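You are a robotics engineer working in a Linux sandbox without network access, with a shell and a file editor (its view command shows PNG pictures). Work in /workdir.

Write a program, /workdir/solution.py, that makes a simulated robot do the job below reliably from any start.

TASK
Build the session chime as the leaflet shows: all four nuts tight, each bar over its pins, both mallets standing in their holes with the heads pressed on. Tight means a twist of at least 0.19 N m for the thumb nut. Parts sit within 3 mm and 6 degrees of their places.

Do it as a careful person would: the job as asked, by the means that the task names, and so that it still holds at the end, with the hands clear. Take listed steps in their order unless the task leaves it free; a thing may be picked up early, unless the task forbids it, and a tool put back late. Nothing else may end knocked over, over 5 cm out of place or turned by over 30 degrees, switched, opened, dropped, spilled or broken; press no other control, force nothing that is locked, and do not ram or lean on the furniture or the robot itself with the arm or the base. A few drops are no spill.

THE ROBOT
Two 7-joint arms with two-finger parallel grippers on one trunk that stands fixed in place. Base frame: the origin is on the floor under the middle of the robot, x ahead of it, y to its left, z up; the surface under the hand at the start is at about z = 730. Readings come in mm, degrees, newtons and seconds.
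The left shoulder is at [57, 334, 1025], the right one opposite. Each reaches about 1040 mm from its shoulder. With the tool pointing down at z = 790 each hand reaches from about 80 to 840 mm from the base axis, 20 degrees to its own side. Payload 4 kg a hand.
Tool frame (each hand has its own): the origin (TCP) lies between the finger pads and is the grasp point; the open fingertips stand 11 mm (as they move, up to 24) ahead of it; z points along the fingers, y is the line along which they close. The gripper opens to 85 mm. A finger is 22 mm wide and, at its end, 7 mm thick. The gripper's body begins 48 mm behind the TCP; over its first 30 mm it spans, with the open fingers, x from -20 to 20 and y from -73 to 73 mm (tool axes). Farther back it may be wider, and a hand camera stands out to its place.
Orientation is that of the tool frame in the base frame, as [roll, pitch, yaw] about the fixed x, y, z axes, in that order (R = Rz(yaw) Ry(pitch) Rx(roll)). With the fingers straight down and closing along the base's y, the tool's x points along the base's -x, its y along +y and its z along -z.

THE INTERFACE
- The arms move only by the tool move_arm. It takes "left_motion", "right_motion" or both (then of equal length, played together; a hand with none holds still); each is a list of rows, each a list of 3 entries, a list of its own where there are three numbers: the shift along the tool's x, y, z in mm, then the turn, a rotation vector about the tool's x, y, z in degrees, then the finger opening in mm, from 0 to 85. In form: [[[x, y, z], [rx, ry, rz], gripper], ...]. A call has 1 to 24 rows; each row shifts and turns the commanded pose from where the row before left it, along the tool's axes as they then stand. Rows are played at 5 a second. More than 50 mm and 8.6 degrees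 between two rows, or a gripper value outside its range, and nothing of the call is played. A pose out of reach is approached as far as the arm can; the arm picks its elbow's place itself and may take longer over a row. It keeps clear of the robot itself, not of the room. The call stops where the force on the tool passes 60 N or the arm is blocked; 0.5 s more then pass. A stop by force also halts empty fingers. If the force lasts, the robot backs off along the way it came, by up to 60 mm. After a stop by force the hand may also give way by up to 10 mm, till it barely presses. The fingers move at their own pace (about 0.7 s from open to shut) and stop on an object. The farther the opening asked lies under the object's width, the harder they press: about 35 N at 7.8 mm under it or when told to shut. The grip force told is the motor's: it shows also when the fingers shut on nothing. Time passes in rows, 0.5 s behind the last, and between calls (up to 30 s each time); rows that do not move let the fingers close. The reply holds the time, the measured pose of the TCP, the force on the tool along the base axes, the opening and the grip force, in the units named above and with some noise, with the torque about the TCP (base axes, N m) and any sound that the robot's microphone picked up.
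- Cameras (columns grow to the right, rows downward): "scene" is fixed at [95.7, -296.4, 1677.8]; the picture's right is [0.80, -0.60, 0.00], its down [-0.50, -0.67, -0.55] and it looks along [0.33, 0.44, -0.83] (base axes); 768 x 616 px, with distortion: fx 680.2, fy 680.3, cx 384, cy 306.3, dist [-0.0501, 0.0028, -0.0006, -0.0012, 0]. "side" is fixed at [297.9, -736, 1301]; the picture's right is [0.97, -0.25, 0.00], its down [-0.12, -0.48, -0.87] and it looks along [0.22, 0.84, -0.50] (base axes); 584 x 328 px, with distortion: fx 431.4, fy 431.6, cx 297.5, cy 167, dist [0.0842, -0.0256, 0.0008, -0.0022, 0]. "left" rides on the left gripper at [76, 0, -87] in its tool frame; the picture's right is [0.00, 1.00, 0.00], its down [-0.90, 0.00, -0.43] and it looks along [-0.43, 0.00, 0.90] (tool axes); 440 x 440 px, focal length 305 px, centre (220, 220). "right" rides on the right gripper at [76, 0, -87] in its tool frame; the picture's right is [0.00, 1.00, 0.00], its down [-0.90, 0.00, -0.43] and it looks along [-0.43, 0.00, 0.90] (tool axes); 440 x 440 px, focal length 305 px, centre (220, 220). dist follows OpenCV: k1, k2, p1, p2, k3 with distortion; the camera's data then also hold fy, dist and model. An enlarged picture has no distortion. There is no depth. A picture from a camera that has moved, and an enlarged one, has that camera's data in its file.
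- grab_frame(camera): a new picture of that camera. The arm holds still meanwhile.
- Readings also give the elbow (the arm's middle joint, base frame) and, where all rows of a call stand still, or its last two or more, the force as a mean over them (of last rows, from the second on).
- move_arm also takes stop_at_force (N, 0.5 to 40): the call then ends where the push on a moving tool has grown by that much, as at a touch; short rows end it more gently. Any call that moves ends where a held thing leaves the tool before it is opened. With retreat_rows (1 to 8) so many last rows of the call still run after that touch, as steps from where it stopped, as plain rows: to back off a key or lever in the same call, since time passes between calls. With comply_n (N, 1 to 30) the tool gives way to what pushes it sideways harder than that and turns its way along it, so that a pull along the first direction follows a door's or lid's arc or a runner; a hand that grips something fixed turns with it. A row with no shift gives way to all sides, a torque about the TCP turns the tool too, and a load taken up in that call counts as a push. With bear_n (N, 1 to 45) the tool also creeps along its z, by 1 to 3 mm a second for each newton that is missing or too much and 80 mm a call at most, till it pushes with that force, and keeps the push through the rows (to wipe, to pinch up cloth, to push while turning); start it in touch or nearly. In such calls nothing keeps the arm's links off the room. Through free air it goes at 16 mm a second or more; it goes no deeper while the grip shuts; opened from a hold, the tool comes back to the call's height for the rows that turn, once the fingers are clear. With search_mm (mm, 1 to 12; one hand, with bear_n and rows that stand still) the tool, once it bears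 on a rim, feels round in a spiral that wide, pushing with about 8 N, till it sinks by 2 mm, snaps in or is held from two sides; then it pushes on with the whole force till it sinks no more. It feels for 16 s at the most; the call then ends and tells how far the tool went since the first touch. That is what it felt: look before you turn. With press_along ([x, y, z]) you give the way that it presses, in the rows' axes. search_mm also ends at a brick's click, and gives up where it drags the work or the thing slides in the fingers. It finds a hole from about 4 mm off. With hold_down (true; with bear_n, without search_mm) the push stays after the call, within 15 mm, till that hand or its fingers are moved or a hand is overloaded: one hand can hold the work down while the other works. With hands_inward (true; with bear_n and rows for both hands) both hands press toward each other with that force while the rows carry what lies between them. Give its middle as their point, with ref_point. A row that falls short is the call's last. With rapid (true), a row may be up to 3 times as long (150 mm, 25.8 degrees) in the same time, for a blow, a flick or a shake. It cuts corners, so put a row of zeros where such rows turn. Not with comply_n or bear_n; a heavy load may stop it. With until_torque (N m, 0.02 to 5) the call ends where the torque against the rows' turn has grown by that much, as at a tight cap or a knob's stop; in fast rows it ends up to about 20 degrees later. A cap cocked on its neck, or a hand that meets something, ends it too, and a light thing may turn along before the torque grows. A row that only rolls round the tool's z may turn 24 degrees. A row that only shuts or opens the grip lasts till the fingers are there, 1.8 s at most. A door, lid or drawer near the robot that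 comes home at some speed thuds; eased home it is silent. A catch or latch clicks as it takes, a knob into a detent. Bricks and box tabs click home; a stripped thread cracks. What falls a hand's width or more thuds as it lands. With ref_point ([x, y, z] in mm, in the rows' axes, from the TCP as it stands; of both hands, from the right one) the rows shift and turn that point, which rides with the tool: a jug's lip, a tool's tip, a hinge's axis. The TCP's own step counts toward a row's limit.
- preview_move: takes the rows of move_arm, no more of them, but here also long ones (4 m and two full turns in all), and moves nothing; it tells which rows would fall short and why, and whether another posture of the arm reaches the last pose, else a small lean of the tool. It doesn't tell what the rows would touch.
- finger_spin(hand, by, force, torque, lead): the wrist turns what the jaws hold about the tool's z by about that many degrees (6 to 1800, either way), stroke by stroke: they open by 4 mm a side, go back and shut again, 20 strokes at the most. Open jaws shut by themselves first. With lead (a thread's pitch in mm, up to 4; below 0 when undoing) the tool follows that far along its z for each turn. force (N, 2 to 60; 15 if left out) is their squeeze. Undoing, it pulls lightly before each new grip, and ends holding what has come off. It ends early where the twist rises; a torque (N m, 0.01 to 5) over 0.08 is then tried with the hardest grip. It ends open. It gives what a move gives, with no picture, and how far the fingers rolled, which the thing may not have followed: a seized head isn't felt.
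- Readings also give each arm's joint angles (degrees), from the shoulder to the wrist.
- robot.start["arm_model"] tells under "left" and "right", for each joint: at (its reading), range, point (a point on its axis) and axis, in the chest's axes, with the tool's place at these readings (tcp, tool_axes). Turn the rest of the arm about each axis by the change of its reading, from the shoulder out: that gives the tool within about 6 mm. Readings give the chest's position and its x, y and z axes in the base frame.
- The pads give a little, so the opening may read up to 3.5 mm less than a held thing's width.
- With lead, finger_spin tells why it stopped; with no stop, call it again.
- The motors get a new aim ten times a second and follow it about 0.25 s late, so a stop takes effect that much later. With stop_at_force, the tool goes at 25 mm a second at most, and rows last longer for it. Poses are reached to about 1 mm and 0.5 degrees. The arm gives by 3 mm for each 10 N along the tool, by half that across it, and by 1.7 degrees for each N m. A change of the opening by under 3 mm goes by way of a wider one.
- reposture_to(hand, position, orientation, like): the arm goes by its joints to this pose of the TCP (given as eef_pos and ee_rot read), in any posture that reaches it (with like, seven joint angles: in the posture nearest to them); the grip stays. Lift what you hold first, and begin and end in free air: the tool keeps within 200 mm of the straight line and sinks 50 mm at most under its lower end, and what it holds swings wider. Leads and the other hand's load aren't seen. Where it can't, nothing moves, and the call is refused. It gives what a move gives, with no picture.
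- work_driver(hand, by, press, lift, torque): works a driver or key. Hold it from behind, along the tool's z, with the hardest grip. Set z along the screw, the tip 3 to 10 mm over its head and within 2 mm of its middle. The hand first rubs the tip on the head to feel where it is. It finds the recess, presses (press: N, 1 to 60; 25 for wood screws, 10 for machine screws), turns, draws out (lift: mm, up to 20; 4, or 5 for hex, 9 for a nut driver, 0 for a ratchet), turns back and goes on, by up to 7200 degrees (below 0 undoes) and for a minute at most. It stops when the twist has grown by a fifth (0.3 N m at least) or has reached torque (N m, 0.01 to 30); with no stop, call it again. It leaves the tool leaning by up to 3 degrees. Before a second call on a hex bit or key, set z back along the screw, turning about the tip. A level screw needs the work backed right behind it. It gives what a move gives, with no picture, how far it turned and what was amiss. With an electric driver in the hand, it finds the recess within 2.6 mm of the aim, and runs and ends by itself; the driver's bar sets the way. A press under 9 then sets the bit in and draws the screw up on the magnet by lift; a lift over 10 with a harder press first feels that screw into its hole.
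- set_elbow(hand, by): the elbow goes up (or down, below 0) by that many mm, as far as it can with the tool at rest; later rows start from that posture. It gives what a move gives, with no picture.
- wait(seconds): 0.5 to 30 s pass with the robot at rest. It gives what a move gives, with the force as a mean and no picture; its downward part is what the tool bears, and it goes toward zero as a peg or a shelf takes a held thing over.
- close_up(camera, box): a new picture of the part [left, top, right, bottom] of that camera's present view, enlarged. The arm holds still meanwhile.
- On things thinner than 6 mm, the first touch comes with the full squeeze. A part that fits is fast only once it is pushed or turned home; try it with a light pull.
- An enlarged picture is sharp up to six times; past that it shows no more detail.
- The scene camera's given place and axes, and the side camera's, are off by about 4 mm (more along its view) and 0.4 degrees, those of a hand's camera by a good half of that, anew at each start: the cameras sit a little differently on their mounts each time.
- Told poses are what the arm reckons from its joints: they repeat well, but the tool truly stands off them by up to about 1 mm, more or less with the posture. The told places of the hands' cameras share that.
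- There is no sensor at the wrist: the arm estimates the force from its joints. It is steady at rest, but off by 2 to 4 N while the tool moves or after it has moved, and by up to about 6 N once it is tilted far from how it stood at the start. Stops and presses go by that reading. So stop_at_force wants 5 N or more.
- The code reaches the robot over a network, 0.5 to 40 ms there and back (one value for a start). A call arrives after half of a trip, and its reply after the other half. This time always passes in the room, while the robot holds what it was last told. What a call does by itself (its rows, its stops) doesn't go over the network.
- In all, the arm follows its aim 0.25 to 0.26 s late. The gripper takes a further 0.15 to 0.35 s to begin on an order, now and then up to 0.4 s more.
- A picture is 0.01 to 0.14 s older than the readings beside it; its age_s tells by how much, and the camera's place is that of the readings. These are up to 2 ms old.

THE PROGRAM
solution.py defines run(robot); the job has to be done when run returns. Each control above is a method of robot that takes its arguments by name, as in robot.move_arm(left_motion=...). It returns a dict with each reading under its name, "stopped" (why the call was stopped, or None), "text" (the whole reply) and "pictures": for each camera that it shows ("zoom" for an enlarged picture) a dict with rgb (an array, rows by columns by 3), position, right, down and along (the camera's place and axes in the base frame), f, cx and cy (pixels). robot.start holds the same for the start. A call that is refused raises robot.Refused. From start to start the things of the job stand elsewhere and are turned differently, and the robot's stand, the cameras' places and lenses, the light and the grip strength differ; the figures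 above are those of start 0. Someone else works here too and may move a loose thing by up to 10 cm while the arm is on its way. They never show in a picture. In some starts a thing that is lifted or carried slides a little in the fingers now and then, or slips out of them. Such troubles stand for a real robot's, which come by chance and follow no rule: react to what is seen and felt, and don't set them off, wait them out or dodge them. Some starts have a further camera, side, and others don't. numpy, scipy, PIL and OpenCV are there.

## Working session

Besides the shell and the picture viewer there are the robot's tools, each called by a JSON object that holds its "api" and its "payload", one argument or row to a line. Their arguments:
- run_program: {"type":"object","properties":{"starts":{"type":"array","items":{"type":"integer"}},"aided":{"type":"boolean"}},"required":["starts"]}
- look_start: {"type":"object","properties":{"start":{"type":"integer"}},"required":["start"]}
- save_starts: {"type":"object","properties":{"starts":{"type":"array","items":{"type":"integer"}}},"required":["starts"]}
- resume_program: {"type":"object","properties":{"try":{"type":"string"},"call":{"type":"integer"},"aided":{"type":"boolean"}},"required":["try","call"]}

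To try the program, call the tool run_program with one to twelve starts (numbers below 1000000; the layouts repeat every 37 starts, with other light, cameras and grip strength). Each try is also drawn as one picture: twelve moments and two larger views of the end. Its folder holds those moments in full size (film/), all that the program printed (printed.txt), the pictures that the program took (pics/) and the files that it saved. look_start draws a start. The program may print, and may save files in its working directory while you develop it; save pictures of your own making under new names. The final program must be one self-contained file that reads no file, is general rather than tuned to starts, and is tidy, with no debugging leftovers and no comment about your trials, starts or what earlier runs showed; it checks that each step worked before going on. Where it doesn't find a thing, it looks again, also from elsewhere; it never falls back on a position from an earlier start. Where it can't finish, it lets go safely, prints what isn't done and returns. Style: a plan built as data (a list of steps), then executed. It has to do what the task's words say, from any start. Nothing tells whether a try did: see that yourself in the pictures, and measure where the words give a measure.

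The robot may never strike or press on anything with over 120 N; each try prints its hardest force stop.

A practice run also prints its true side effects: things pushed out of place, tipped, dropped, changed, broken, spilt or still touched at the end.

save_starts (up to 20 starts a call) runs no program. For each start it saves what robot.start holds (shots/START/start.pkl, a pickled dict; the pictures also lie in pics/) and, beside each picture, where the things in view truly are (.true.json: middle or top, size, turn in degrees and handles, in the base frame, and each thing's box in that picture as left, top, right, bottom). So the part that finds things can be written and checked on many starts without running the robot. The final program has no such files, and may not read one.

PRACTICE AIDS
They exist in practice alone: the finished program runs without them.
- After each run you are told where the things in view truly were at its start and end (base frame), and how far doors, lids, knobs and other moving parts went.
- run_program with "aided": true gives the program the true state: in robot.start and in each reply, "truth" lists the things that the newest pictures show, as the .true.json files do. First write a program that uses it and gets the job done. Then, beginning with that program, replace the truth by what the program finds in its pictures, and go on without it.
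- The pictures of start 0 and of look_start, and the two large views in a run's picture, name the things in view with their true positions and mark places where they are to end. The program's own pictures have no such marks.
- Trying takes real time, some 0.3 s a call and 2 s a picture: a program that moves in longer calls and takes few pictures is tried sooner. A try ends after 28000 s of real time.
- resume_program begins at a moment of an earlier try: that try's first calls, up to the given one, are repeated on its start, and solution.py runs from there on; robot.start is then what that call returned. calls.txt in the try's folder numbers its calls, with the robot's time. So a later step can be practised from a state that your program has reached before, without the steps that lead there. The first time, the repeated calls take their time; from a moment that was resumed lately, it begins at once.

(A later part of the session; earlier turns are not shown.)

```bash
cd /workdir && sed -n 420,792p src/f_job.py
```

```text
    # Choosing

    def goal_for(self, load, step):
        """The pose in which the load can be put on its seat as it is held, or None; and the cost."""
        slant = angle_between(load.held[:3, 2], -UP)
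        # A nut has to spin about the tool's axis, and the camera has to see the foot of a stick.
        awkward = {NUT: slant > 3 or np.hypot(*load.held[:2, 3]) > 1.8, STICK: slant > STICK_SLANT + 8}.get(step.kind)
        if load.kind is not step.kind or awkward:
            return None, np.inf
        return placing(load.arm, step.kind, load.held, self.box.pose @ step.seat, step.hover, self.obstacles(load.arm))

    def detour(self, grip, crowded):
        """The cost of putting the part down again: righted, nearer to upright, or where it is easier to get at."""
        kind, ways = grip.kind, layings(grip.kind, grip.held, 4)
        if not ways:
            return np.inf
        tilt = ways[0][0]
        if kind is STICK:
            return 150 if tilt > 45 else np.inf
        if tilt < kind.rights or tilt < ON_ITS_SIDE < grip.part.tilt - 15:
            return 45 + tilt
        return 200 if crowded or tilt > 150 else np.inf

    def choose_grip(self, step):
        goal, slot = apply(self.box.pose, step.seat[:3, 3]), heading(self.box.pose[:, 0])
        parts = [part for part in self.loose if part.kind is step.kind]
        options = [(cost + 0.02 * np.linalg.norm(part.middle - goal) - 100 * part.strayed, (arm, part, *way))
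                   for part in parts for arm in self.arms for cost, *way in approaches(arm, part, slot)]
        obstacles = functools.lru_cache(None)(self.obstacles)
        crowded = [part for part in parts if part.strayed and gap(part.solid, self.solids(part), 60) < 50]

        def extra_cost(option, bound):
            grip = Grip(*option)
            cost = grip.cost()
            if cost < bound:
                cost += crowding(room(grip.tool, grip.opening, obstacles(grip.arm, grip.part)))
            if cost < bound:
                load = Load(grip.arm, grip.kind, grip.held, grip.tool @ grip.held)
                cost += min(self.goal_for(load, step)[1], self.detour(grip, grip.part in crowded))
            return cost

        option, cost = cheapest(options, extra_cost)
        if option is None:
            return None
        grip = Grip(*option)
        log("GRIP", step.title, grip.arm.name, show(grip.part.pose), "cost %.0f tilt %.0f roll %.0f skew %.0f bite %.1f off %.0f shy %.1f of %d left %.0f" % (cost, angle_between(grip.tool[:3, 2], -UP), grip.roll, grip.skew, grip.bite, option[3], option[4], len(options), [*layings(grip.kind, grip.held, 4), [-1]][0][0]))
        return grip

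    # Picking up

    def sight(self, arm, part, reach):
        """Measures a loose part from close by."""
        view = arm.look(apply(part.pose, part.kind.corners), reach + 5)
        dump(view, "sight", (part.kind.name, part.pose))
        pose, share = match([view], part, reach, 1.0, self.solids(part))
        log("sight %.2f" % share, show(inv(part.pose) @ pose))
        if share < part.kind.sure * (0.7 if part.strayed else 1):
            raise Trouble(f"the {part.kind.name} is not where it was")
        part.pose = pose

    def pull_nearer(self, kind):
        """Drags a part that cannot be gripped where it lies a little way."""
        parts = [part for part in self.loose if part.kind is kind]
        options = [(cost, (arm, part, *way)) for part in parts if part.strayed or part.on_table
                   for arm in self.arms for cost, *way in pullings(arm, part)]
        obstacles, prospects = functools.lru_cache(None)(self.obstacles), {}

        def extra_cost(option, bound):
            arm, part, _, first, last, after = option
            cost = posture_cost(arm, shifted(first, LIFT * UP)) / 3
            others, moved = obstacles(arm, part), Part(kind, after, strayed=True)
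            between = shifted(after, (part.middle - moved.middle) / 2)
            now, midway, spare = [gap(posed(shifted(pose, 3 * UP), kind.solid), others, 50)
                                  for pose in (part.pose, between, after)]
            if min(spare, midway + 4) < min(2, now - 1):
                return np.inf
            cost += 0.3 * (50 - spare) + 40 * sum(np.abs(after - pose).max() < 15 and after[:3, 0] @ pose[:3, 0] > 0.98
                                                  for pose in self.pulled_from)
            if cost < bound:
                poses = [shifted(first, LIFT * UP), first, *arm.path(first, last, 25), shifted(last, LIFT * UP)]
                cost += crowding(min(room(pose, 0, others, (0,)) for pose in poses), 0.5)
            if cost < bound:
                key = (arm, *np.round(moved.middle / 12), round(heading(after[:, 0]) / 8))
                if key not in prospects:
                    prospects[key] = grippable(arm, moved, others)
                cost += 0 if prospects[key] else 45
            return cost

        option, _ = cheapest(options, extra_cost)
        if option is None:
            # What cannot be reached may have been seen wrongly, so it is looked for anew.
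            self.loose = [part for part in self.loose if part not in parts]
            self.ghosts += [part.middle for part in parts]
            raise Trouble(f"no {kind.name} can be reached")
        arm, part, hooked, first, last, after = option
        log("PULL", kind.name, arm.name, show(part.pose), "tilt %.0f" % angle_between(first[:3, 2], -UP), first[:3, 3].round(), last[:3, 3].round(), hooked, show(after))
        self.travel(arm, shifted(first, LIFT * UP), 0)
        self.loose.remove(part)
        self.pulled_from.append(part.pose)
        self.missing.append((kind, after[:3, 3]))
        arm.settle(shifted(first, 6 * UP), [(0, 0, 20)], 1.5)
        touched = arm.feel((first[2, 3] - arm.position[2] - (0 if hooked else 11)) * UP, step=1.5)
        # A hook has to come down freely behind the part, pressing fingertips have to meet its top.
        if touched != hooked:
            pressed = (arm.position[2] - first[2, 3] - 1.5) * touched * UP
            stroke = [first, first, *arm.path(first, last, 4), last]
            arm.play([shifted(pose, pressed) for pose in stroke], stop_at_force=30)
        arm.go(shifted(arm.aim, LIFT * UP), step=10)

    def pick_up(self, grip):
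        arm, part, kind = grip.arm, grip.part, grip.kind
        self.travel(arm, backed(grip.tool, kind.depth + LOOK_OVER), grip.opening)
        try:
            self.grasp(grip)
        except Trouble:
            self.load = None
            self.missing.append((part.kind, part.middle))
            arm.setbacks.append(grip.tool)
            arm.grip(grip.opening)
            arm.go(backed(arm.aim, kind.depth + 14))
            raise
        finally:
            self.loose.remove(part)
        arm.go(shifted(arm.aim, (LIFT - 12) * UP), step=12)
        self.measure_load(slide=6 + 0.3 * grip.skew)

    def grasp(self, grip):
        """Closes in on the part under the hand camera's eye, grips it and lifts it free."""
        arm, part, kind = grip.arm, grip.part, grip.kind
        self.sight(arm, part, 8)
        standoff = kind.depth + 14
        arm.go(backed(part.pose @ grip.relative, standoff), step=20)
        self.sight(arm, part, 3)
        tool = part.pose @ grip.relative
        arm.settle(backed(tool, standoff), [(0, 0, 20)], 0.45 if kind is NUT else 0.9)
        arm.close_in(tool)
        self.sight(arm, part, 2)
        origin = part.pose @ grip.relative @ grip.held
        self.load = Load(arm, kind, inv(arm.pose) @ origin, origin)
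        arm.grip(0)
        if not self.load.in_hand():
            raise Trouble("the fingers did not close on the part")
        if arm.feel(12 * UP, 20, step=4):
            raise Trouble("the part did not come up")

    def measure_load(self, also=(), slide=5.0):
        """Finds how the part lies in the hand now; the picture also shows the given points."""
        load = self.load
        if not load.in_hand():
            raise Trouble("the part slipped out")
        view = load.arm.look(np.vstack([apply(load.pose, load.kind.corners), *also]), 12)
        dump(view, "held", (load.kind.name, load.held))
        # The part can slide and swivel between the pads, and roll flat against them.
        pads = view.tool @ frame((0, 0, fingertip(load.kind.grip) - load.kind.band / 2))
        roll = math.degrees(math.asin(load.held[1, 2]))
        for spans, step, loose in (((slide, 1, 3, 0, 4, 1.4), 1.0, (0.5 + slide / 10, 0.5, 0.6, 0.8, 0.7, 0.6)),
                                   ((24, 0, 12, 0, 24, 8), 2.5, (8, 0.7, 5, 2, 8, 3))):
            fits = []
            for turn in np.linspace(0, -roll, 1 + int(abs(roll) / 2.5)):
                attitude = frame(R=rot((turn, 0, 0))) @ inv(pads) @ view.tool @ load.held
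                pose, share = fit([view], turned(load.kind.edges, attitude), pads, spans, step, loose)
                fits.append((inv(view.tool) @ pose @ attitude, share - 0.004 * abs(turn)))
            held, share = best_of(fits)
            log("held %.2f" % share, show(inv(pads) @ view.tool @ held @ inv(load.held) @ inv(view.tool) @ pads), "H", show(held)[0])
            if share > load.kind.sure:
                load.held = held
                return view
        raise Trouble("cannot tell how the part lies in the hand")

    # Putting down

    def let_go(self):
        arm, kind = self.load.arm, self.load.kind
        self.load = None
        arm.grip(kind.release)
        if kind is not kind.base:
            # The upper finger tips the part over as the hand draws off level.
            arm.go(shifted(arm.aim, -18 * unit(arm.aim[:3, 2] * (1, 1, 0))), step=3)
        arm.go(backed(arm.aim, kind.depth + 8), step=8)
        arm.go(backed(arm.aim, LOOK_OVER - 8), opening=45)

    def put_back(self):
        load = self.load
        if load and load.in_hand():
            over = shifted(load.origin @ inv(load.held), LIFT * UP)
            self.travel(load.arm, over)
            load.arm.settle(over, apply(load.held, load.kind.mouths))
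            load.arm.feel(-(LIFT + 4) * UP, 6)
            self.let_go()

    def set_down(self, step):
        """Puts the load on a bare spot from which it can be taken to its seat with a better grip."""
        load, kind = self.load, self.load.kind
        arm, obstacles = load.arm, self.obstacles(load.arm)
        goal = apply(self.box.pose, step.seat[:3, 3])
        from_above = frame((0, 0, fingertip(kind.grip) - kind.depth), tool_rotation(0))
        hold = frame(R=rot((0, STICK_SLANT * (kind is STICK), 0))) @ inv(from_above)
        takers = [other for other in self.arms
                  if placing(other, kind, hold, self.box.pose @ step.seat, step.hover, obstacles)[0] is not None]
        takers = takers or [self.nearest_arm(goal)]
        spots = self.bare[(np.round(self.bare[:, :2] / CELL) % 12 == 0).all(1)] * (1, 1, 0)
        spots = spots[(spots[:, 0] > 310) & (np.abs(spots[:, 1]) < 400)]
        costs = [np.linalg.norm((spot - arm.position)[:2]) + 0.3 * np.linalg.norm((spot - goal)[:2])
                 + 400 * (np.linalg.norm((spot - load.origin[:3, 3])[:2]) < 60)
                 + 600 * (kind is not STICK and all(not handy(other, spot) for other in takers)) for spot in spots]
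        ways = layings(kind, load.held, 5) or layings(kind, load.held, 15)
        turns = [(50 * rank + abs(turn), flat(0, 0, 0, yaw_and_tilt(arm.pose[:3, :3])[0] + turn) @ laid)
                 for rank, (_, laid) in enumerate(ways) for turn in range(-180, 180, 20)]
        options = [(cost + more, shifted(laid, spot)) for cost, spot in zip(costs, spots) for more, laid in turns]

        def extra_cost(tool, bound):
            if not within_range(arm, tool, shifted(tool, LIFT * UP), backed(tool, kind.depth + LOOK_OVER)):
                return np.inf
            part = Part(kind, tool @ load.held)
            spare = gap(np.vstack([part.solid, part.upright().solid]), obstacles, 70)
            near_edge = apply(part.pose, kind.corners)[:, 0].min() < 260
            if spare < 14 or near_edge or room(tool, kind.release, obstacles) < 4:
                return np.inf
            regrips = [frame(part.middle + 20 * UP, tool_rotation(heading(part.pose[:, 0]) + turn))
                       for turn in (0, 180)]
            cost = (4 * posture_cost(arm, tool) + 15 * max(0, (32 if part.tilt < 17 else 60) - spare)
                    + 15 * sum(12 - gap(posed(regrip, hand_solid(45)), obstacles, 12) for regrip in regrips))
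            if cost < bound and (kind is STICK or kind in BARS and part.tilt > 150):
                cost += min(1000, 5 * min(end_grip_cost(other, part, obstacles) for other in takers))
            return cost

        tool, _ = cheapest(options, extra_cost)
        if tool is None:
            raise Trouble("no free spot on the table")
        log("SET DOWN", show(tool @ load.held), "left %.0f" % Part(kind, tool @ load.held).tilt, "tool %.0f" % angle_between(tool[:3, 2], -UP))
        self.travel(arm, shifted(tool, 22 * UP))
        arm.feel(-26 * UP, 6)
        if not load.in_hand():
            raise Trouble("the part slipped out")
        part = Part(kind, load.pose)
        if part.tilt < 17:
            self.loose.append(part.upright())
        else:
            self.missing.append((kind.base, part.middle))
        self.let_go()

    def seat_now(self, step, view):
        """The seat's pose as this picture shows it."""
        hidden = posed(self.load.pose, step.kind.solid)
        if step.kind is not HEAD:
            return self.box_in(view, hidden) @ step.seat
        foot = self.box.pose @ step.seat @ frame((0, 0, TENON - HEAD_HEIGHT - STICK_LENGTH + HOLE_DEPTH))
        top = frame((0, 0, STICK_LENGTH - HOLE_DEPTH))
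        pose, share = fit([view], turned(stick_edges, top), foot, (2, 2, 0, 2, 2, 0), 0.8, (1, 1, 0.25, 1.2, 1.2, 0),
                          np.vstack([hidden, self.box.solid]))
        log("stick %.2f" % share, show(inv(foot) @ pose), "top", show(inv(foot @ top) @ pose @ top)[0])
        if share < STICK.sure:
            raise BoxMoved("the stick is not where it was")
        return frame(apply(pose @ top, (0, 0, -TENON)) + HEAD_HEIGHT * UP, self.box.pose[:3, :3])

    def place(self, step):
        load, kind = self.load, step.kind
        arm = load.arm
        goal = self.goal_for(load, step)[0]
        turn = inv(self.box.pose @ step.seat) @ goal
        self.travel(arm, shifted(goal @ inv(load.held), step.hover * UP))
        while load.probes:
            place = apply(goal, corners((-20, 20), (-20, 20), (-kind.height - (45 if kind is HEAD else 0),)))
            view = self.measure_load([place])
            goal = self.seat_now(step, view) @ turn
            if self.goal_for(load, step)[0] is None:
                raise Trouble("the part has slid too far in the fingers")
            along, across, yaw = load.probes.pop(0)
            tool = goal @ flat(along, across, 0, yaw) @ inv(load.held)
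            arm.settle(shifted(tool, (step.entry + 3) * UP), apply(load.held, kind.mouths))
            if self.insert(step, tool):
                break
            arm.go(shifted(arm.aim, (tool[2, 3] + step.hover - arm.aim[2, 3]) * UP), step=8)
        else:
            load.probes = PROBES[:]
            raise Trouble("the part does not go onto its seat")
        if kind is NUT:
            self.tight[step.title] = self.tighten(arm)
        home = kind is not HEAD or self.press(arm, 14) or self.press(arm, 18)
        self.fitted[step.title] = kind, inv(self.box.pose) @ goal if kind is HEAD else step.seat
        self.let_go()
        if not home:
            self.press_on_top(arm, goal)

    def insert(self, step, tool):
        """Lowers the part till it rests; True if it went in."""
        arm, kind = self.load.arm, step.kind
        rest = {NUT: step.entry - 2, HEAD: step.entry - 6}.get(kind, 0.0)
        arm.sounds, self.box_fresh = "", False
        arm.feel((tool[2, 3] + rest - 5 - arm.aim[2, 3]) * UP, step=1.2 if kind in (NUT, HEAD) else 2.0)
        if not self.load.in_hand():
            raise Trouble("the part slipped out")
        left = arm.position[2] - tool[2, 3] - rest
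        log("INSERT left %.1f" % left, (arm.position - tool[:3, 3])[:2].round(2))
        return left < (1.5 if kind is NUT else 3.0)

    def press(self, arm, force, depth=8.0):
        """Pushes a head down its stick; True if it has snapped on. The arm itself gives way as well."""
        distance = depth + 0.7 * force
        arm.feel(-distance * UP, force, step=distance / 20)
        log("PRESS", force, arm.sounds)
        return "snap" in arm.sounds

    def press_on_top(self, arm, head):
        """Pushes the head home with the tips of the shut fingers."""
        R = arm.aim[:3, :3]
        arm.go(frame(head[:3, 3] + 14 * UP - lowest_tip(R), R), opening=0, step=10)
        self.press(arm, 28, 16)
        arm.go(backed(arm.aim, LOOK_OVER), opening=45)

    def tighten(self, arm):
        """Runs the nut down; True if the twist shows it tight. One that binds early is taken off again."""
        rolled, stops = 0.0, 0
        for squeeze, torque in [(20, NUT_TORQUE)] * 2 + [(60, NUT_TORQUE)] * 2 + [(60, LEAST_TORQUE)] * 3:
            arm.call("finger_spin", by=900, force=squeeze, torque=torque, lead=NUT_PITCH)
            rolled, stops = rolled + abs(arm.reply["fingers rolled"]), stops + bool(arm.stopped)
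            log("SPIN", rolled, arm.stopped)
            if arm.stopped and rolled > 0.85 * NUT_TURN:
                return True
            if stops == 3:
                self.take_off(arm)
                raise Trouble("the nut binds on its stud")
        return False

    def take_off(self, arm):
        for _ in range(3):
            arm.call("finger_spin", by=-900, force=30, lead=-NUT_PITCH)
            if self.load.in_hand():
                break
        arm.grip(0)
        arm.feel(12 * UP, 6)

    # Checking

    def seated(self, title, views):
        """Whether the pictures show the step's part in its place."""
        kind, seat = self.fitted[title]
        goal = self.box.pose @ seat
        pose, share = fit(views, kind.edges, goal, (3, 3, 3 if kind.round else 0, 0, 0, 0), 1.0,
                          (2, 2, 2, 1.5, 1.5, 0 if kind.round else 1), self.solids())
        off = (inv(goal) @ pose)[:3, 3]
        log("PLACED", title, len(views), "%.2f" % share, show(inv(goal) @ pose))
        in_place = np.hypot(*off[:2]) < (4 if kind is HEAD else 3) and off[2] < (6 if kind is STICK else 3)
        return share > kind.sure and in_place

    def inspect(self, step):
        """Checks that the part sits in its place, from more sides if the first look leaves a doubt."""
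        goal = self.box.pose @ step.seat
        points = apply(goal, step.kind.corners)
        arm = min(self.arms, key=lambda arm: np.linalg.norm(arm.position - goal[:3, 3]))
        view = arm.look(points, 10)
        dump(view, "placed", (step.kind.name, goal))
        if self.seated(step.title, [view]):
            return
        self.find_box_again(arm)
        if not self.seated(step.title, self.look_round(arm, goal[:3, 3], 190, (-90, 0, 90), points)):
            del self.fitted[step.title]
            self.missing.append((step.kind, goal[:3, 3]))
            raise Trouble("the part does not sit in its place")


def run(robot):
    robot = Counted(robot)
    builder = Builder(robot)
    if builder.get_ready():
        plan = make_plan(builder.box.pose)
        undone = [step.title for step in itertools.dropwhile(builder.carry_out, plan)]
        undone += [f"{title} may not be tight" for title, tight in builder.tight.items() if not tight]
        note("Not done: " + ", ".join(undone) if undone else "The chime is built.")
    else:
        note("Not done: the whole chime, as its box was not found.")
    builder.withdraw()
    finish(builder)
```

```bash
cd /workdir && cat src/e_plan.py; cat t70.py; cat t19.py
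```

```text
# ---------------------------------------------------------------- grips

TILTS = (5, 9, 13, 17, 22, 28, 34, 40, 46, 52, 58)
TWIST_LIMIT, LIFT, LOOK_OVER, ON_ITS_SIDE, STICK_SLANT = 140.0, 30.0, 60.0, 103.0, 35.0


@functools.lru_cache(None)
def hand_solid(opening):
    """The fingertips (the first two blocks), and a little oversize the gripper, camera and wrist."""
    tip, half, knuckle = fingertip(opening), opening / 2, 67 + 0.11 * opening
    fingers = [block(xs, side * (half + vec(0, thickness)), tip - vec(*zs))
               for xs, thickness, zs in (((-11, 11), 7, (0, 9)), ((-11, 11), 14, (9, 38)), ((-16, 16), 33, (35, 56)))
               for side in (-1, 1)]
    return np.vstack(fingers + [block((-21, 21), (-knuckle, knuckle), (-90, min(tip - 54, -42))),
                                block((-42, 42), (-45, 45), (-250, -96)), block((-59, -28), (-24, 24), (-128, -82)),
                                block((40, 104), (-23, 23), (-134, -78)), block((36, 90), (-49, 49), (-180, -138)),
                                block((-54, 54), (-54, 54), (-365, -250))])


class Grip:
    """A way to take hold of a part: held is the part's pose in the tool's frame once it is gripped.

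    offset: how far along it from the usual place. shy: the share of the usual depth by which the fingertips stay back.
    """

    def __init__(self, arm, part, R, offset, shy):
        self.arm, self.part, kind, pose = arm, part, part.kind, part.pose
        if abs(R[:, 1] @ pose[:3, 2]) > 0.7:
            kind, pose = kind.sideways, pose @ flat(0, 0, 0, 180 * (R[:, 2] @ pose[:3, 1] > 0)) @ kind.long_edge
        jaws = R[:, 1] @ pose[:3, :3]
        turn = wrap(heading(jaws) - 90, 180)
        self.kind, self.skew, self.roll = kind, 0.0 if kind.round else abs(turn), math.degrees(math.asin(abs(jaws[2])))
        spare = 18 if kind.round and not shy else 9 if self.skew < 1 else 16
        cos, sin, _ = direction(self.skew)
        self.opening = round((kind.grip + 14 * sin) / cos + spare)
        # Closing turns a part that lies askew till it is flat against the pads.
        slide = offset * (-UP if kind.round else vec(1, 0, 0))
        grasped = pose @ flat(*slide, turn)
        tip, asides = fingertip(kind.grip), vec(0, -3, 3, -6, 6, -8, 8, -10, 10, -12, 12)
        places = (apply(grasped, (0, 0, -kind.waist)) + ((1 - shy) * (kind.depth - kind.waist) - tip) * R[:, 2]
                  + np.outer(asides, R[:, 0]))
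        lowest = places[:, 2] + (block_corners(hand_solid(kind.grip)[:2]) @ R[2]).min()
        places += np.outer(np.maximum(part.floor + 1.2 - lowest, 0) / R[2, 2], R[:, 2])
        flanks = (apply(grasped, kind.flanks) - places[:, None]) @ R
        covered = (np.abs(flanks[..., 0]) < 11) & (flanks[..., 2] < tip + 0.01)
        bites = covered.reshape(len(places), 2, -1).mean(2).min(1) * kind.band
        best = np.argmax(np.minimum(bites, 8) - 0.15 * np.abs(asides))
        self.bite, self.tool = bites[best], frame(places[best], R)
        self.held = inv(self.tool) @ grasped @ frame(-slide)
        self.relative = inv(part.pose) @ self.tool

    def cost(self):
        """What speaks against the grip, apart from its tilt and its surroundings."""
        lifted, looking = shifted(self.tool, LIFT * UP), backed(self.tool, self.kind.depth + LOOK_OVER)
        least = 3.6 if self.kind in BARS and self.part.on_table else 2.8
        if self.bite < least or self.skew > 25 or not within_range(self.arm, self.tool, lifted, looking):
            return np.inf
        # A camera that stands low over a long part cannot tell well where along it the fingers are.
        grazing = 0 if self.kind.round else max(0, 70 - (inv(self.held) @ self.arm.told_mount)[2, 3])
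        return (1.5 * self.roll + 0.4 * self.skew + 3 * max(0, 5 - self.bite) + 1.2 * grazing
                + posture_cost(self.arm, self.tool))


def posture_cost(arm, tool):
    """What speaks against a pose: that the arm is near a limit, or that it has had a setback at one like it."""
    posture = arm.posture(tool)
    likeness = sum(math.exp(-(np.linalg.norm(off[:3, 3]) / 100) ** 2 - (3 - np.trace(off[:3, :3])) / 0.12)
                   for off in (inv(tool) @ setback for setback in arm.setbacks))
    return (0.12 * max(0, abs(posture.twist) - 45) + 0.25 * max(0, posture.stretch - ARM_SPAN + 25)
            + 0.2 * max(0, abs(posture.elbow[1]) - ELBOW_ROOM + 60) + 0.03 * max(0, -arm.side * tool[1, 3])
            + 0.5 * max(0, posture.bend - MOST_BENT + 10) + 0.2 * max(0, 40 - posture.leeway) + 30 * likeness)


def within_range(arm, *tools):
    return all(arm.reaches(tool) for tool in tools) and abs(arm.twist(tools[0])) < TWIST_LIMIT


def handy(arm, spot):
    """Whether the arm can take a thing from anywhere near the spot with its fingers straight down."""
    azimuth = arm.azimuth(spot)
    return all(arm.reaches(frame((*(spot + out * direction(azimuth))[:2], TABLE + height), tool_rotation(azimuth)))
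               for out in (-25, 25) for height in (20, 100))


def approaches(arm, part, slot):
    """The tool's rotations and offsets along the part that are worth trying, each with a first cost.

    slot: the heading of the box's slot, into which a small part may have fallen.
    """
    kind, azimuth = part.kind, arm.azimuth(part.middle)
    line = part.pose[:3, 2 if kind.round else 0]
    ways = [azimuth + aside for aside in range(0, 360, 20)]
    if abs(line[2]) < 0.97:
        ways += [heading(line), heading(-line)]
    level_jaws = [tool_rotation(toward, lean(toward, tilt)) for toward in ways for tilt in TILTS]
    rotations = []
    for z in [-UP] + [R[:, 2] for R in level_jaws]:
        y = unit(np.cross(z, unit(line * (0, 0, 1)) if abs(line[2]) > 0.997 else line))
        rotations += [np.column_stack([np.cross(y, z) * side, y * side, z]) for side in (-1, 1) if y.any()]
    if abs(line[2]) > 0.997:
        rotations += [tool_rotation(yaw) for yaw in (*(azimuth + np.arange(-135, 136, 15)), slot - 90, slot + 90)]
        rotations += [R @ rot((0, 0, turn)) for R in level_jaws if kind.round for turn in range(-160, 180, 20) if turn]
    if kind in BARS and part.on_table:
        rotations += [R @ rot((0, 0, skew)) for R in rotations for skew in (-22, -11, 11, 22)]
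        rotations += [R for R in level_jaws if abs(R[:, 1] @ line) < 0.43]
    offsets = (0,) if kind.round else (0, -35, 35, -70, 70) if kind is RAIL else (0, -12, 12, -26, 26)
    if kind in BARS and part.strayed:
        offsets += tuple(kind.length * vec(-0.3, 0.3, -0.41, 0.41))
    shies, options = (0, 0.5, 0.8) if part.strayed else (0,), []
    for R in rotations:
        upright = abs(R[:, 1] @ part.pose[:3, 2])
        sideways = not kind.round and upright > 0.93
        level = upright < (0.5 if part.strayed and not kind.round else 0.36)
        if (sideways or level) and arm.reaches(frame(part.middle, R), -25 - offsets[-1]):
            places = PIN_PITCH * vec(-0.5, 0.5, -1.5, 1.5) if sideways and kind is RAIL else offsets
            if kind is STICK and abs(R[:, 2] @ line) < 0.6 and part.tilt > 45:
                places = (0, 30, 65, 100)
            tilt = angle_between(R[:, 2], -UP)
            options += [(0.5 * tilt + abs(offset) * (0.15 if kind is RAIL else 0.3) + 15 * shy, R, offset, shy)
                        for offset in places for shy in shies]
    return options


def pullings(arm, part):
    """Ways to move a part over the table with the shut fingertips. Each is a cost, whether they hook it,
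    the tool's first and last pose, and the pose in which it leaves the part.

    Fingertips that press on top of the part shift it. Hooked beside one end of a bar, they turn it too.
    """
    kind, azimuth, hand = part.kind, arm.azimuth(part.middle), hand_solid(0)
    line = heading(part.pose[:, 2 if kind.round else 0])
    ways = [direction(way) for way in (*range(round(azimuth), round(azimuth) + 360, 45), line, line + 180)]
    shares = (0,) if kind.round else (0, -0.41, -0.2, 0.2, 0.41)
    moves = [(share * kind.length, False, way) for share in shares for way in ways]
    if kind in BARS and abs(part.pose[2, 2]) > 0.95:
        moves += [(share * kind.length, True, direction(line + way))
                  for share in (-0.33, 0.33) for way in (60, 90, 120, -60, -90, -120)]
    asides = (0, -10, 10, -20, 20, -30, 30, -45, 45, -70, 70)
    for (offset, hooked, way), aside, tilt in itertools.product(moves, asides, (0, *TILTS)):
        toward, spot = azimuth + aside, part.middle + offset * part.pose[:3, 0]
        first = touching(vec(*spot[:2], TABLE + 1.5 if hooked else part.heights.max()), toward, tilt)
        if not arm.reaches(first, -30 * hooked):
            continue
        while hooked and gap(posed(shifted(first, 6 * way), hand), part.solid) < 0.5:
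            first = shifted(first, -2 * way)
        if within_range(arm, first, shifted(first, LIFT * UP)) and gap(posed(first, hand), part.solid[1:]) > 1:
            for length in (65, 35):
                end = first[:3, 3] + lowest_tip(first[:3, :3]) + length * way
                last = touching(end, toward, tilt * (1 + length / 430 * way @ direction(toward)))
                after = pushed(part, offset, (length - 7) * way) if hooked else shifted(part.pose, length * way)
                if within_range(arm, last, shifted(last, LIFT * UP)):
                    yield 0.3 * tilt + 0.2 * abs(aside) + remoteness(arm, kind, after), hooked, first, last, after


def remoteness(arm, kind, pose):
    """How far a part is from lying within reach. A bar that points at the shoulder can be taken from farther off."""
    distance = math.dist(pose[:2, 3], arm.shoulder[:2])
    askew = abs(wrap(heading(pose[:, 0]) - arm.azimuth(pose[:3, 3]), 180))
    pointing = 1.3 * max(0, askew - 25) + max(0, distance - 915) if kind in BARS else np.inf
    return 0.25 * max(distance, 650) + min(pointing, max(0, distance - 760))


def pushed(bar, offset, push):
    """The pose in which a fingertip leaves a bar that it has pushed at that offset from its middle."""
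    spread = (0.4 * bar.kind.length) ** 2
    travel = push @ bar.pose[:3, 1] / (spread + offset ** 2)
    return bar.pose @ flat(0, travel * spread, 0, math.degrees(travel * offset))


def touching(point, toward, tilt):
    """The tool's pose that sets the lowest edge of the shut fingertips on the point."""
    R = tool_rotation(toward, lean(toward, tilt))
    return frame(point - lowest_tip(R), R)


def lowest_tip(R):
    """The lowest point of the shut fingers, from the TCP."""
    tips = block_corners(posed(frame(R=R), hand_solid(0)[:2])).reshape(-1, 3)
    return tips[tips[:, 2] < tips[:, 2].min() + 0.5].mean(0)


def layings(kind, held, drop):
    """Ways to put the held part on the table, at the origin: the tilt that it is left with, and the tool's pose.

    The best comes first. A long part on its side is held level. The part is then turned toward upright,
    if that is enough to right it or to lay it on its side. It is let go no higher than the drop.
    """
    level = tool_rotation(0)
    line = level @ held[:3, 2 if kind.round else 0]
    lying = kind is not kind.base or kind is STICK and abs(line[2]) < 0.7
    level = rot(swing(line, line * (1, 1, 0)) * lying) @ level
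    up = level @ held[:3, :3] @ kind.up
    aims = [(up, 180)] if lying and kind is STICK else [(UP, kind.rights), (UP, ON_ITS_SIDE * kind.round), (-UP, 181)]
    for way, most in aims:
        turn, ways = swing(up, way), []
        for angle in [*np.arange(min(np.linalg.norm(turn), 70), 0, -3), 0]:
            tool = frame(R=rot(angle * unit(turn)) @ level)
            part = Part(kind, tool @ held)
            hand = block_corners(posed(tool, hand_solid(kind.release)))[..., 2].min(1)
            floor = min(part.heights.min(), hand[:2].min())
            clear = part.heights.min() - floor < drop and hand[2:].min() - floor > 3 and hand[4:].min() - floor > 8
            if clear and part.tilt < most:
                ways.append((part.tilt, shifted(tool, vec(*-part.middle[:2], TABLE - floor))))
        if ways:
            return ways[:9:2]
    return []


def room(tool, opening, obstacles, standoffs=(0, 25, 60)):
    """The hand's least distance from the obstacles on its way in along its axis."""
    hand = hand_solid(opening)
    return min(min(gap(posed(backed(tool, standoff), hand), obstacles, 10) for standoff in standoffs),
               gap(posed(tool, hand[4:]), TABLE_TOP, 10))


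def cheapest(options, extra_cost):
    """The option with the least cost, and that cost. Its extra part is worked out only as far as it can matter."""
    best, least = None, np.inf
    for cost, option in sorted(options, key=lambda pair: pair[0]):
        if cost >= least:
            break
        total = cost + extra_cost(option, least - cost)
        if total < least:
            best, least = option, total
    return best, least


def crowding(distance, least=0.3):
    return np.inf if distance < least else 1.5 * max(0, 8 - distance)


def grippable(arm, part, obstacles):
    grips = (Grip(arm, part, *way) for _, *way in approaches(arm, part, 0))
    return any(grip.cost() < np.inf and room(grip.tool, grip.opening, obstacles) > 1.5 for grip in grips)


def end_grip_cost(arm, part, obstacles):
    """What speaks against taking a lying stick or bar by its end, with the hand leaning far over along it."""
    ends = [part.pose[:3, 2]] if part.kind.round else [part.pose[:3, 0], -part.pose[:3, 0]]
    grips = [Grip(arm, part, tool_rotation(heading(-end), lean(heading(-end), TILTS[-1])), 0, 0) for end in ends]
    tools = [grip.tool for grip in grips
             if all(within_range(arm, shifted(grip.tool, 15 * direction(way)), backed(grip.tool, 110))
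                    for way in (0, 120, 240))]
    return min((posture_cost(arm, tool) + 3 * crowding(room(backed(tool, 6), 50, obstacles)) for tool in tools),
               default=np.inf)


def placing(arm, kind, held, goal, rise, obstacles):
    """The best of the part's equivalent poses at the goal for this hold, and its cost."""
    options = []
    for turn in range(0, 360, 15 if kind.round else 180):
        pose = goal @ flat(0, 0, 0, turn)
        tool = pose @ inv(held)
        if within_range(arm, tool, shifted(tool, rise * UP), backed(tool, kind.depth + LOOK_OVER)):
            options.append((posture_cost(arm, tool) + 0.01 * abs(arm.twist(tool)), pose))
    return cheapest(options, lambda pose, _: 0.5 * crowding(room(pose @ inv(held), kind.grip + 5, obstacles), -1))


def aimed(arm, point, distance, yaw, tilt):
    """The tool's pose that shows the point a little above the middle of the hand camera's picture."""
    R = tool_rotation(yaw, tilt)
    camera = frame(R=R) @ arm.told_mount
    return frame(point - distance * camera[:3, :3] @ unit(vec(0, -0.17, 1)) - camera[:3, 3], R)


def raised(arm, tool, height):
    """The pose at that height, shifted and leant as far as the arm's range asks."""
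    tool = frame((*tool[:2, 3], max(height, tool[2, 3])), tool[:3, :3])
    for _ in range(60):
        posture, azimuth = arm.posture(tool), arm.azimuth(apply(tool, (0, 0, -WRIST_TO_TCP)))
        if posture.bend > MOST_BENT:
            tool = frame(tool[:3, 3], rot(lean(azimuth, 2)) @ tool[:3, :3])
        elif posture.stretch > ARM_SPAN or posture.cramped():
            tool = shifted(tool, (-5 if posture.stretch > ARM_SPAN else 5) * direction(azimuth))
        elif posture.leeway < 0:
            tool = shifted(tool, 5 * direction(45 * arm.side))
        else:
            break
    return tool


def safe_way(arm, goal, leaving, solid, obstacles):
    """Goals that lead up, across and down to the goal, as low as clears the obstacles; and by how much.

    The hand has the first of the two shapes on the way up, and the second from there on.
    """
    start, best = arm.aim, (None, -np.inf)
    clearance = lambda poses, shape, enough: min(gap(posed(pose, shape), obstacles, enough) for pose in poses)
    for rise in (0, 15, 30, 50, 75, 105, 140, 180, 230):
        height = max(start[2, 3], goal[2, 3]) + rise
        up, over = raised(arm, start, height), raised(arm, goal, height)
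        ends = min(clearance(arm.path(start, up, 20), leaving, 6), clearance(arm.path(over, goal, 20), solid, 6))
        middle = vec(470, np.clip((up[1, 3] + over[1, 3]) / 2, -250, 250), height)
        for turning in ([], [frame(middle, tool_rotation(yaw_and_tilt(end[:3, :3])[0])) for end in (up, over)]):
            goals = [up] + turning + [over]
            across = [up] + [pose for a, b in zip(goals, goals[1:]) for pose in arm.path(a, b, 20)]
            if not all(arm.posture(pose).passable() for pose in across[1:]):
                continue
            margin = min(clearance(across, solid, 16), 16 + 4 * min(ends - 2, 0))
            if margin >= 16:
                return goals + [goal], margin
            if margin > best[1] + 1:
                best = goals + [goal], margin
    return best
from t19 import *
for run in sys.argv[1:]:
    b=state(run);vs=[view(b,f) for f in sorted(glob.glob(f'/workdir/runs/{run}/v*_survey.pkl'))[:8]]
    st=pickle.load(open(sorted(glob.glob(f'/workdir/runs/{run}/v*_sight.pkl'))[0],'rb'))
    chart=Chart(vs,WORK_AREA,TABLE+15);fits=[]
    for c, place in chart.patches(paper, LEAFLET_WIDTH, 40, range(81, 100, 3), [90], 7):
        guess = flat(*apply(place, (0, 20, 0))[:2], TABLE + 4, heading(place[:, 0]) - 90)
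        pose = sweep(vs, leaflet_edges, guess, (25, 35, 0, 0, 0, 3), 3)
        p,s=refine(vs, leaflet_edges, pose, (5, 5, 1, 0, 0, 2), 4);fits.append((round(s,2),int(p[0,3]),int(p[1,3]),round(heading(p[:,0]))))
    print(run,*['%.2f@%d,%d,%d'%f for f in sorted(fits,reverse=True)[:5]],flush=True)
from t18 import *
from dv import over as _o
def view(b,f):
    d=pickle.load(open(f,'rb'));a=[a for a in b.arms if a.name==d['hand']][0]
    a.mount_error=d['err'];a.pose=d['tool'];a.width=d['width'];v=View(d['pic'],a);v.extra=d['extra'];return v
def state(run):
    s=int(run.split('start')[1])
    b=Builder(types.SimpleNamespace(start=pickle.load(open(f'/workdir/shots/{s%37}/start.pkl','rb'))))
    st=pickle.load(open(f'/workdir/runs/{run}/state.pkl','rb'));K={k.name:k for k in KIT}
    b.box=Part(BOX,st['box']);b.loose=[Part(K[n],p) for n,p in st['loose']];b.leaflet=st["fixtures"][:2];b.fixtures,b.clutter,b.bare=st["fixtures"][2:],st['clutter'],st['bare']
    b.bare=np.vstack([b.bare+vec(2*i,0,0) for i in range(-3,4)])
    for a in b.arms: a.pose=a.aim=a.ready
    return b
def over(v,items,hidden=(),gain=1.3,k=1):
    im=cv2.resize(np.clip(v.rgb*float(gain),0,255).astype('u1'),None,fx=k,fy=k,interpolation=cv2.INTER_CUBIC)
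    for model,pose in items:
        r,p,n=visible_edges(v,model,pose,hidden)
        if len(r)<2: continue
        span=max(1.6,0.45*v.scale(pose[:3,3]));o,c=edge_offsets(v,r,p,n,span);ok=c*(abs(o)<.7*span)
        for q,g in zip((p+.5)*k-.5,ok):
            x,y=np.round(q).astype(int);im[y:y+2,x:x+2]=(0,255,0) if g>.5 else (255,0,0)
    return im
K={k.name:k for k in KIT}
if __name__=='__main__':
  ims=[]
  for run,n in (('014_start1',133),('014_start4',162),('014_start17',115),('014_start17',129)):
    b=state(run)
    for st in make_plan(b.box.pose)[:2]: b.fitted[st.title]=st.kind,st.seat
    f=sorted(glob.glob(f'/workdir/runs/{run}/v*_held.pkl'),key=lambda f:abs(int(f[-13:-9])-n))[0]
    v=view(b,f);ims.append(over(v,[(b.chime_edges(),b.box.pose)],posed(v.tool@v.extra[1],NUT.solid)))
  mont(ims,4,'/workdir/v/a.png')
```

```bash
cd /workdir && cat mont.py | head -30; python3 - <<'E'
import cv2,numpy as np
ims=[cv2.imread(f'/workdir/shots/{s}/pics/'+[f for f in __import__('os').listdir(f'/workdir/shots/{s}/pics') if 'scene' in f and f.endswith('png')][0]) for s in (1,3,4,15)]
cv2.imwrite('/workdir/v/a.png',np.vstack([np.hstack(ims[:2]),np.hstack(ims[2:])]))
E
```

```text
import pickle,sys,numpy as np
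from PIL import Image
def mont(ims,cols,out):
    w=max(i.shape[1] for i in ims);h=max(i.shape[0] for i in ims)
    rows=(len(ims)+cols-1)//cols
    M=np.zeros((rows*h,cols*w,3),np.uint8)
    for k,i in enumerate(ims):
        M[k//cols*h:k//cols*h+i.shape[0],k%cols*w:k%cols*w+i.shape[1]]=i
    Image.fromarray(M).save(out)
if __name__=='__main__':
    for a in range(0,20,4):
        mont([pickle.load(open(f'shots/{s}/start.pkl','rb'))['pictures']['scene']['rgb'] for s in range(a,a+4)],2,f'v/sc{a}.png')
```

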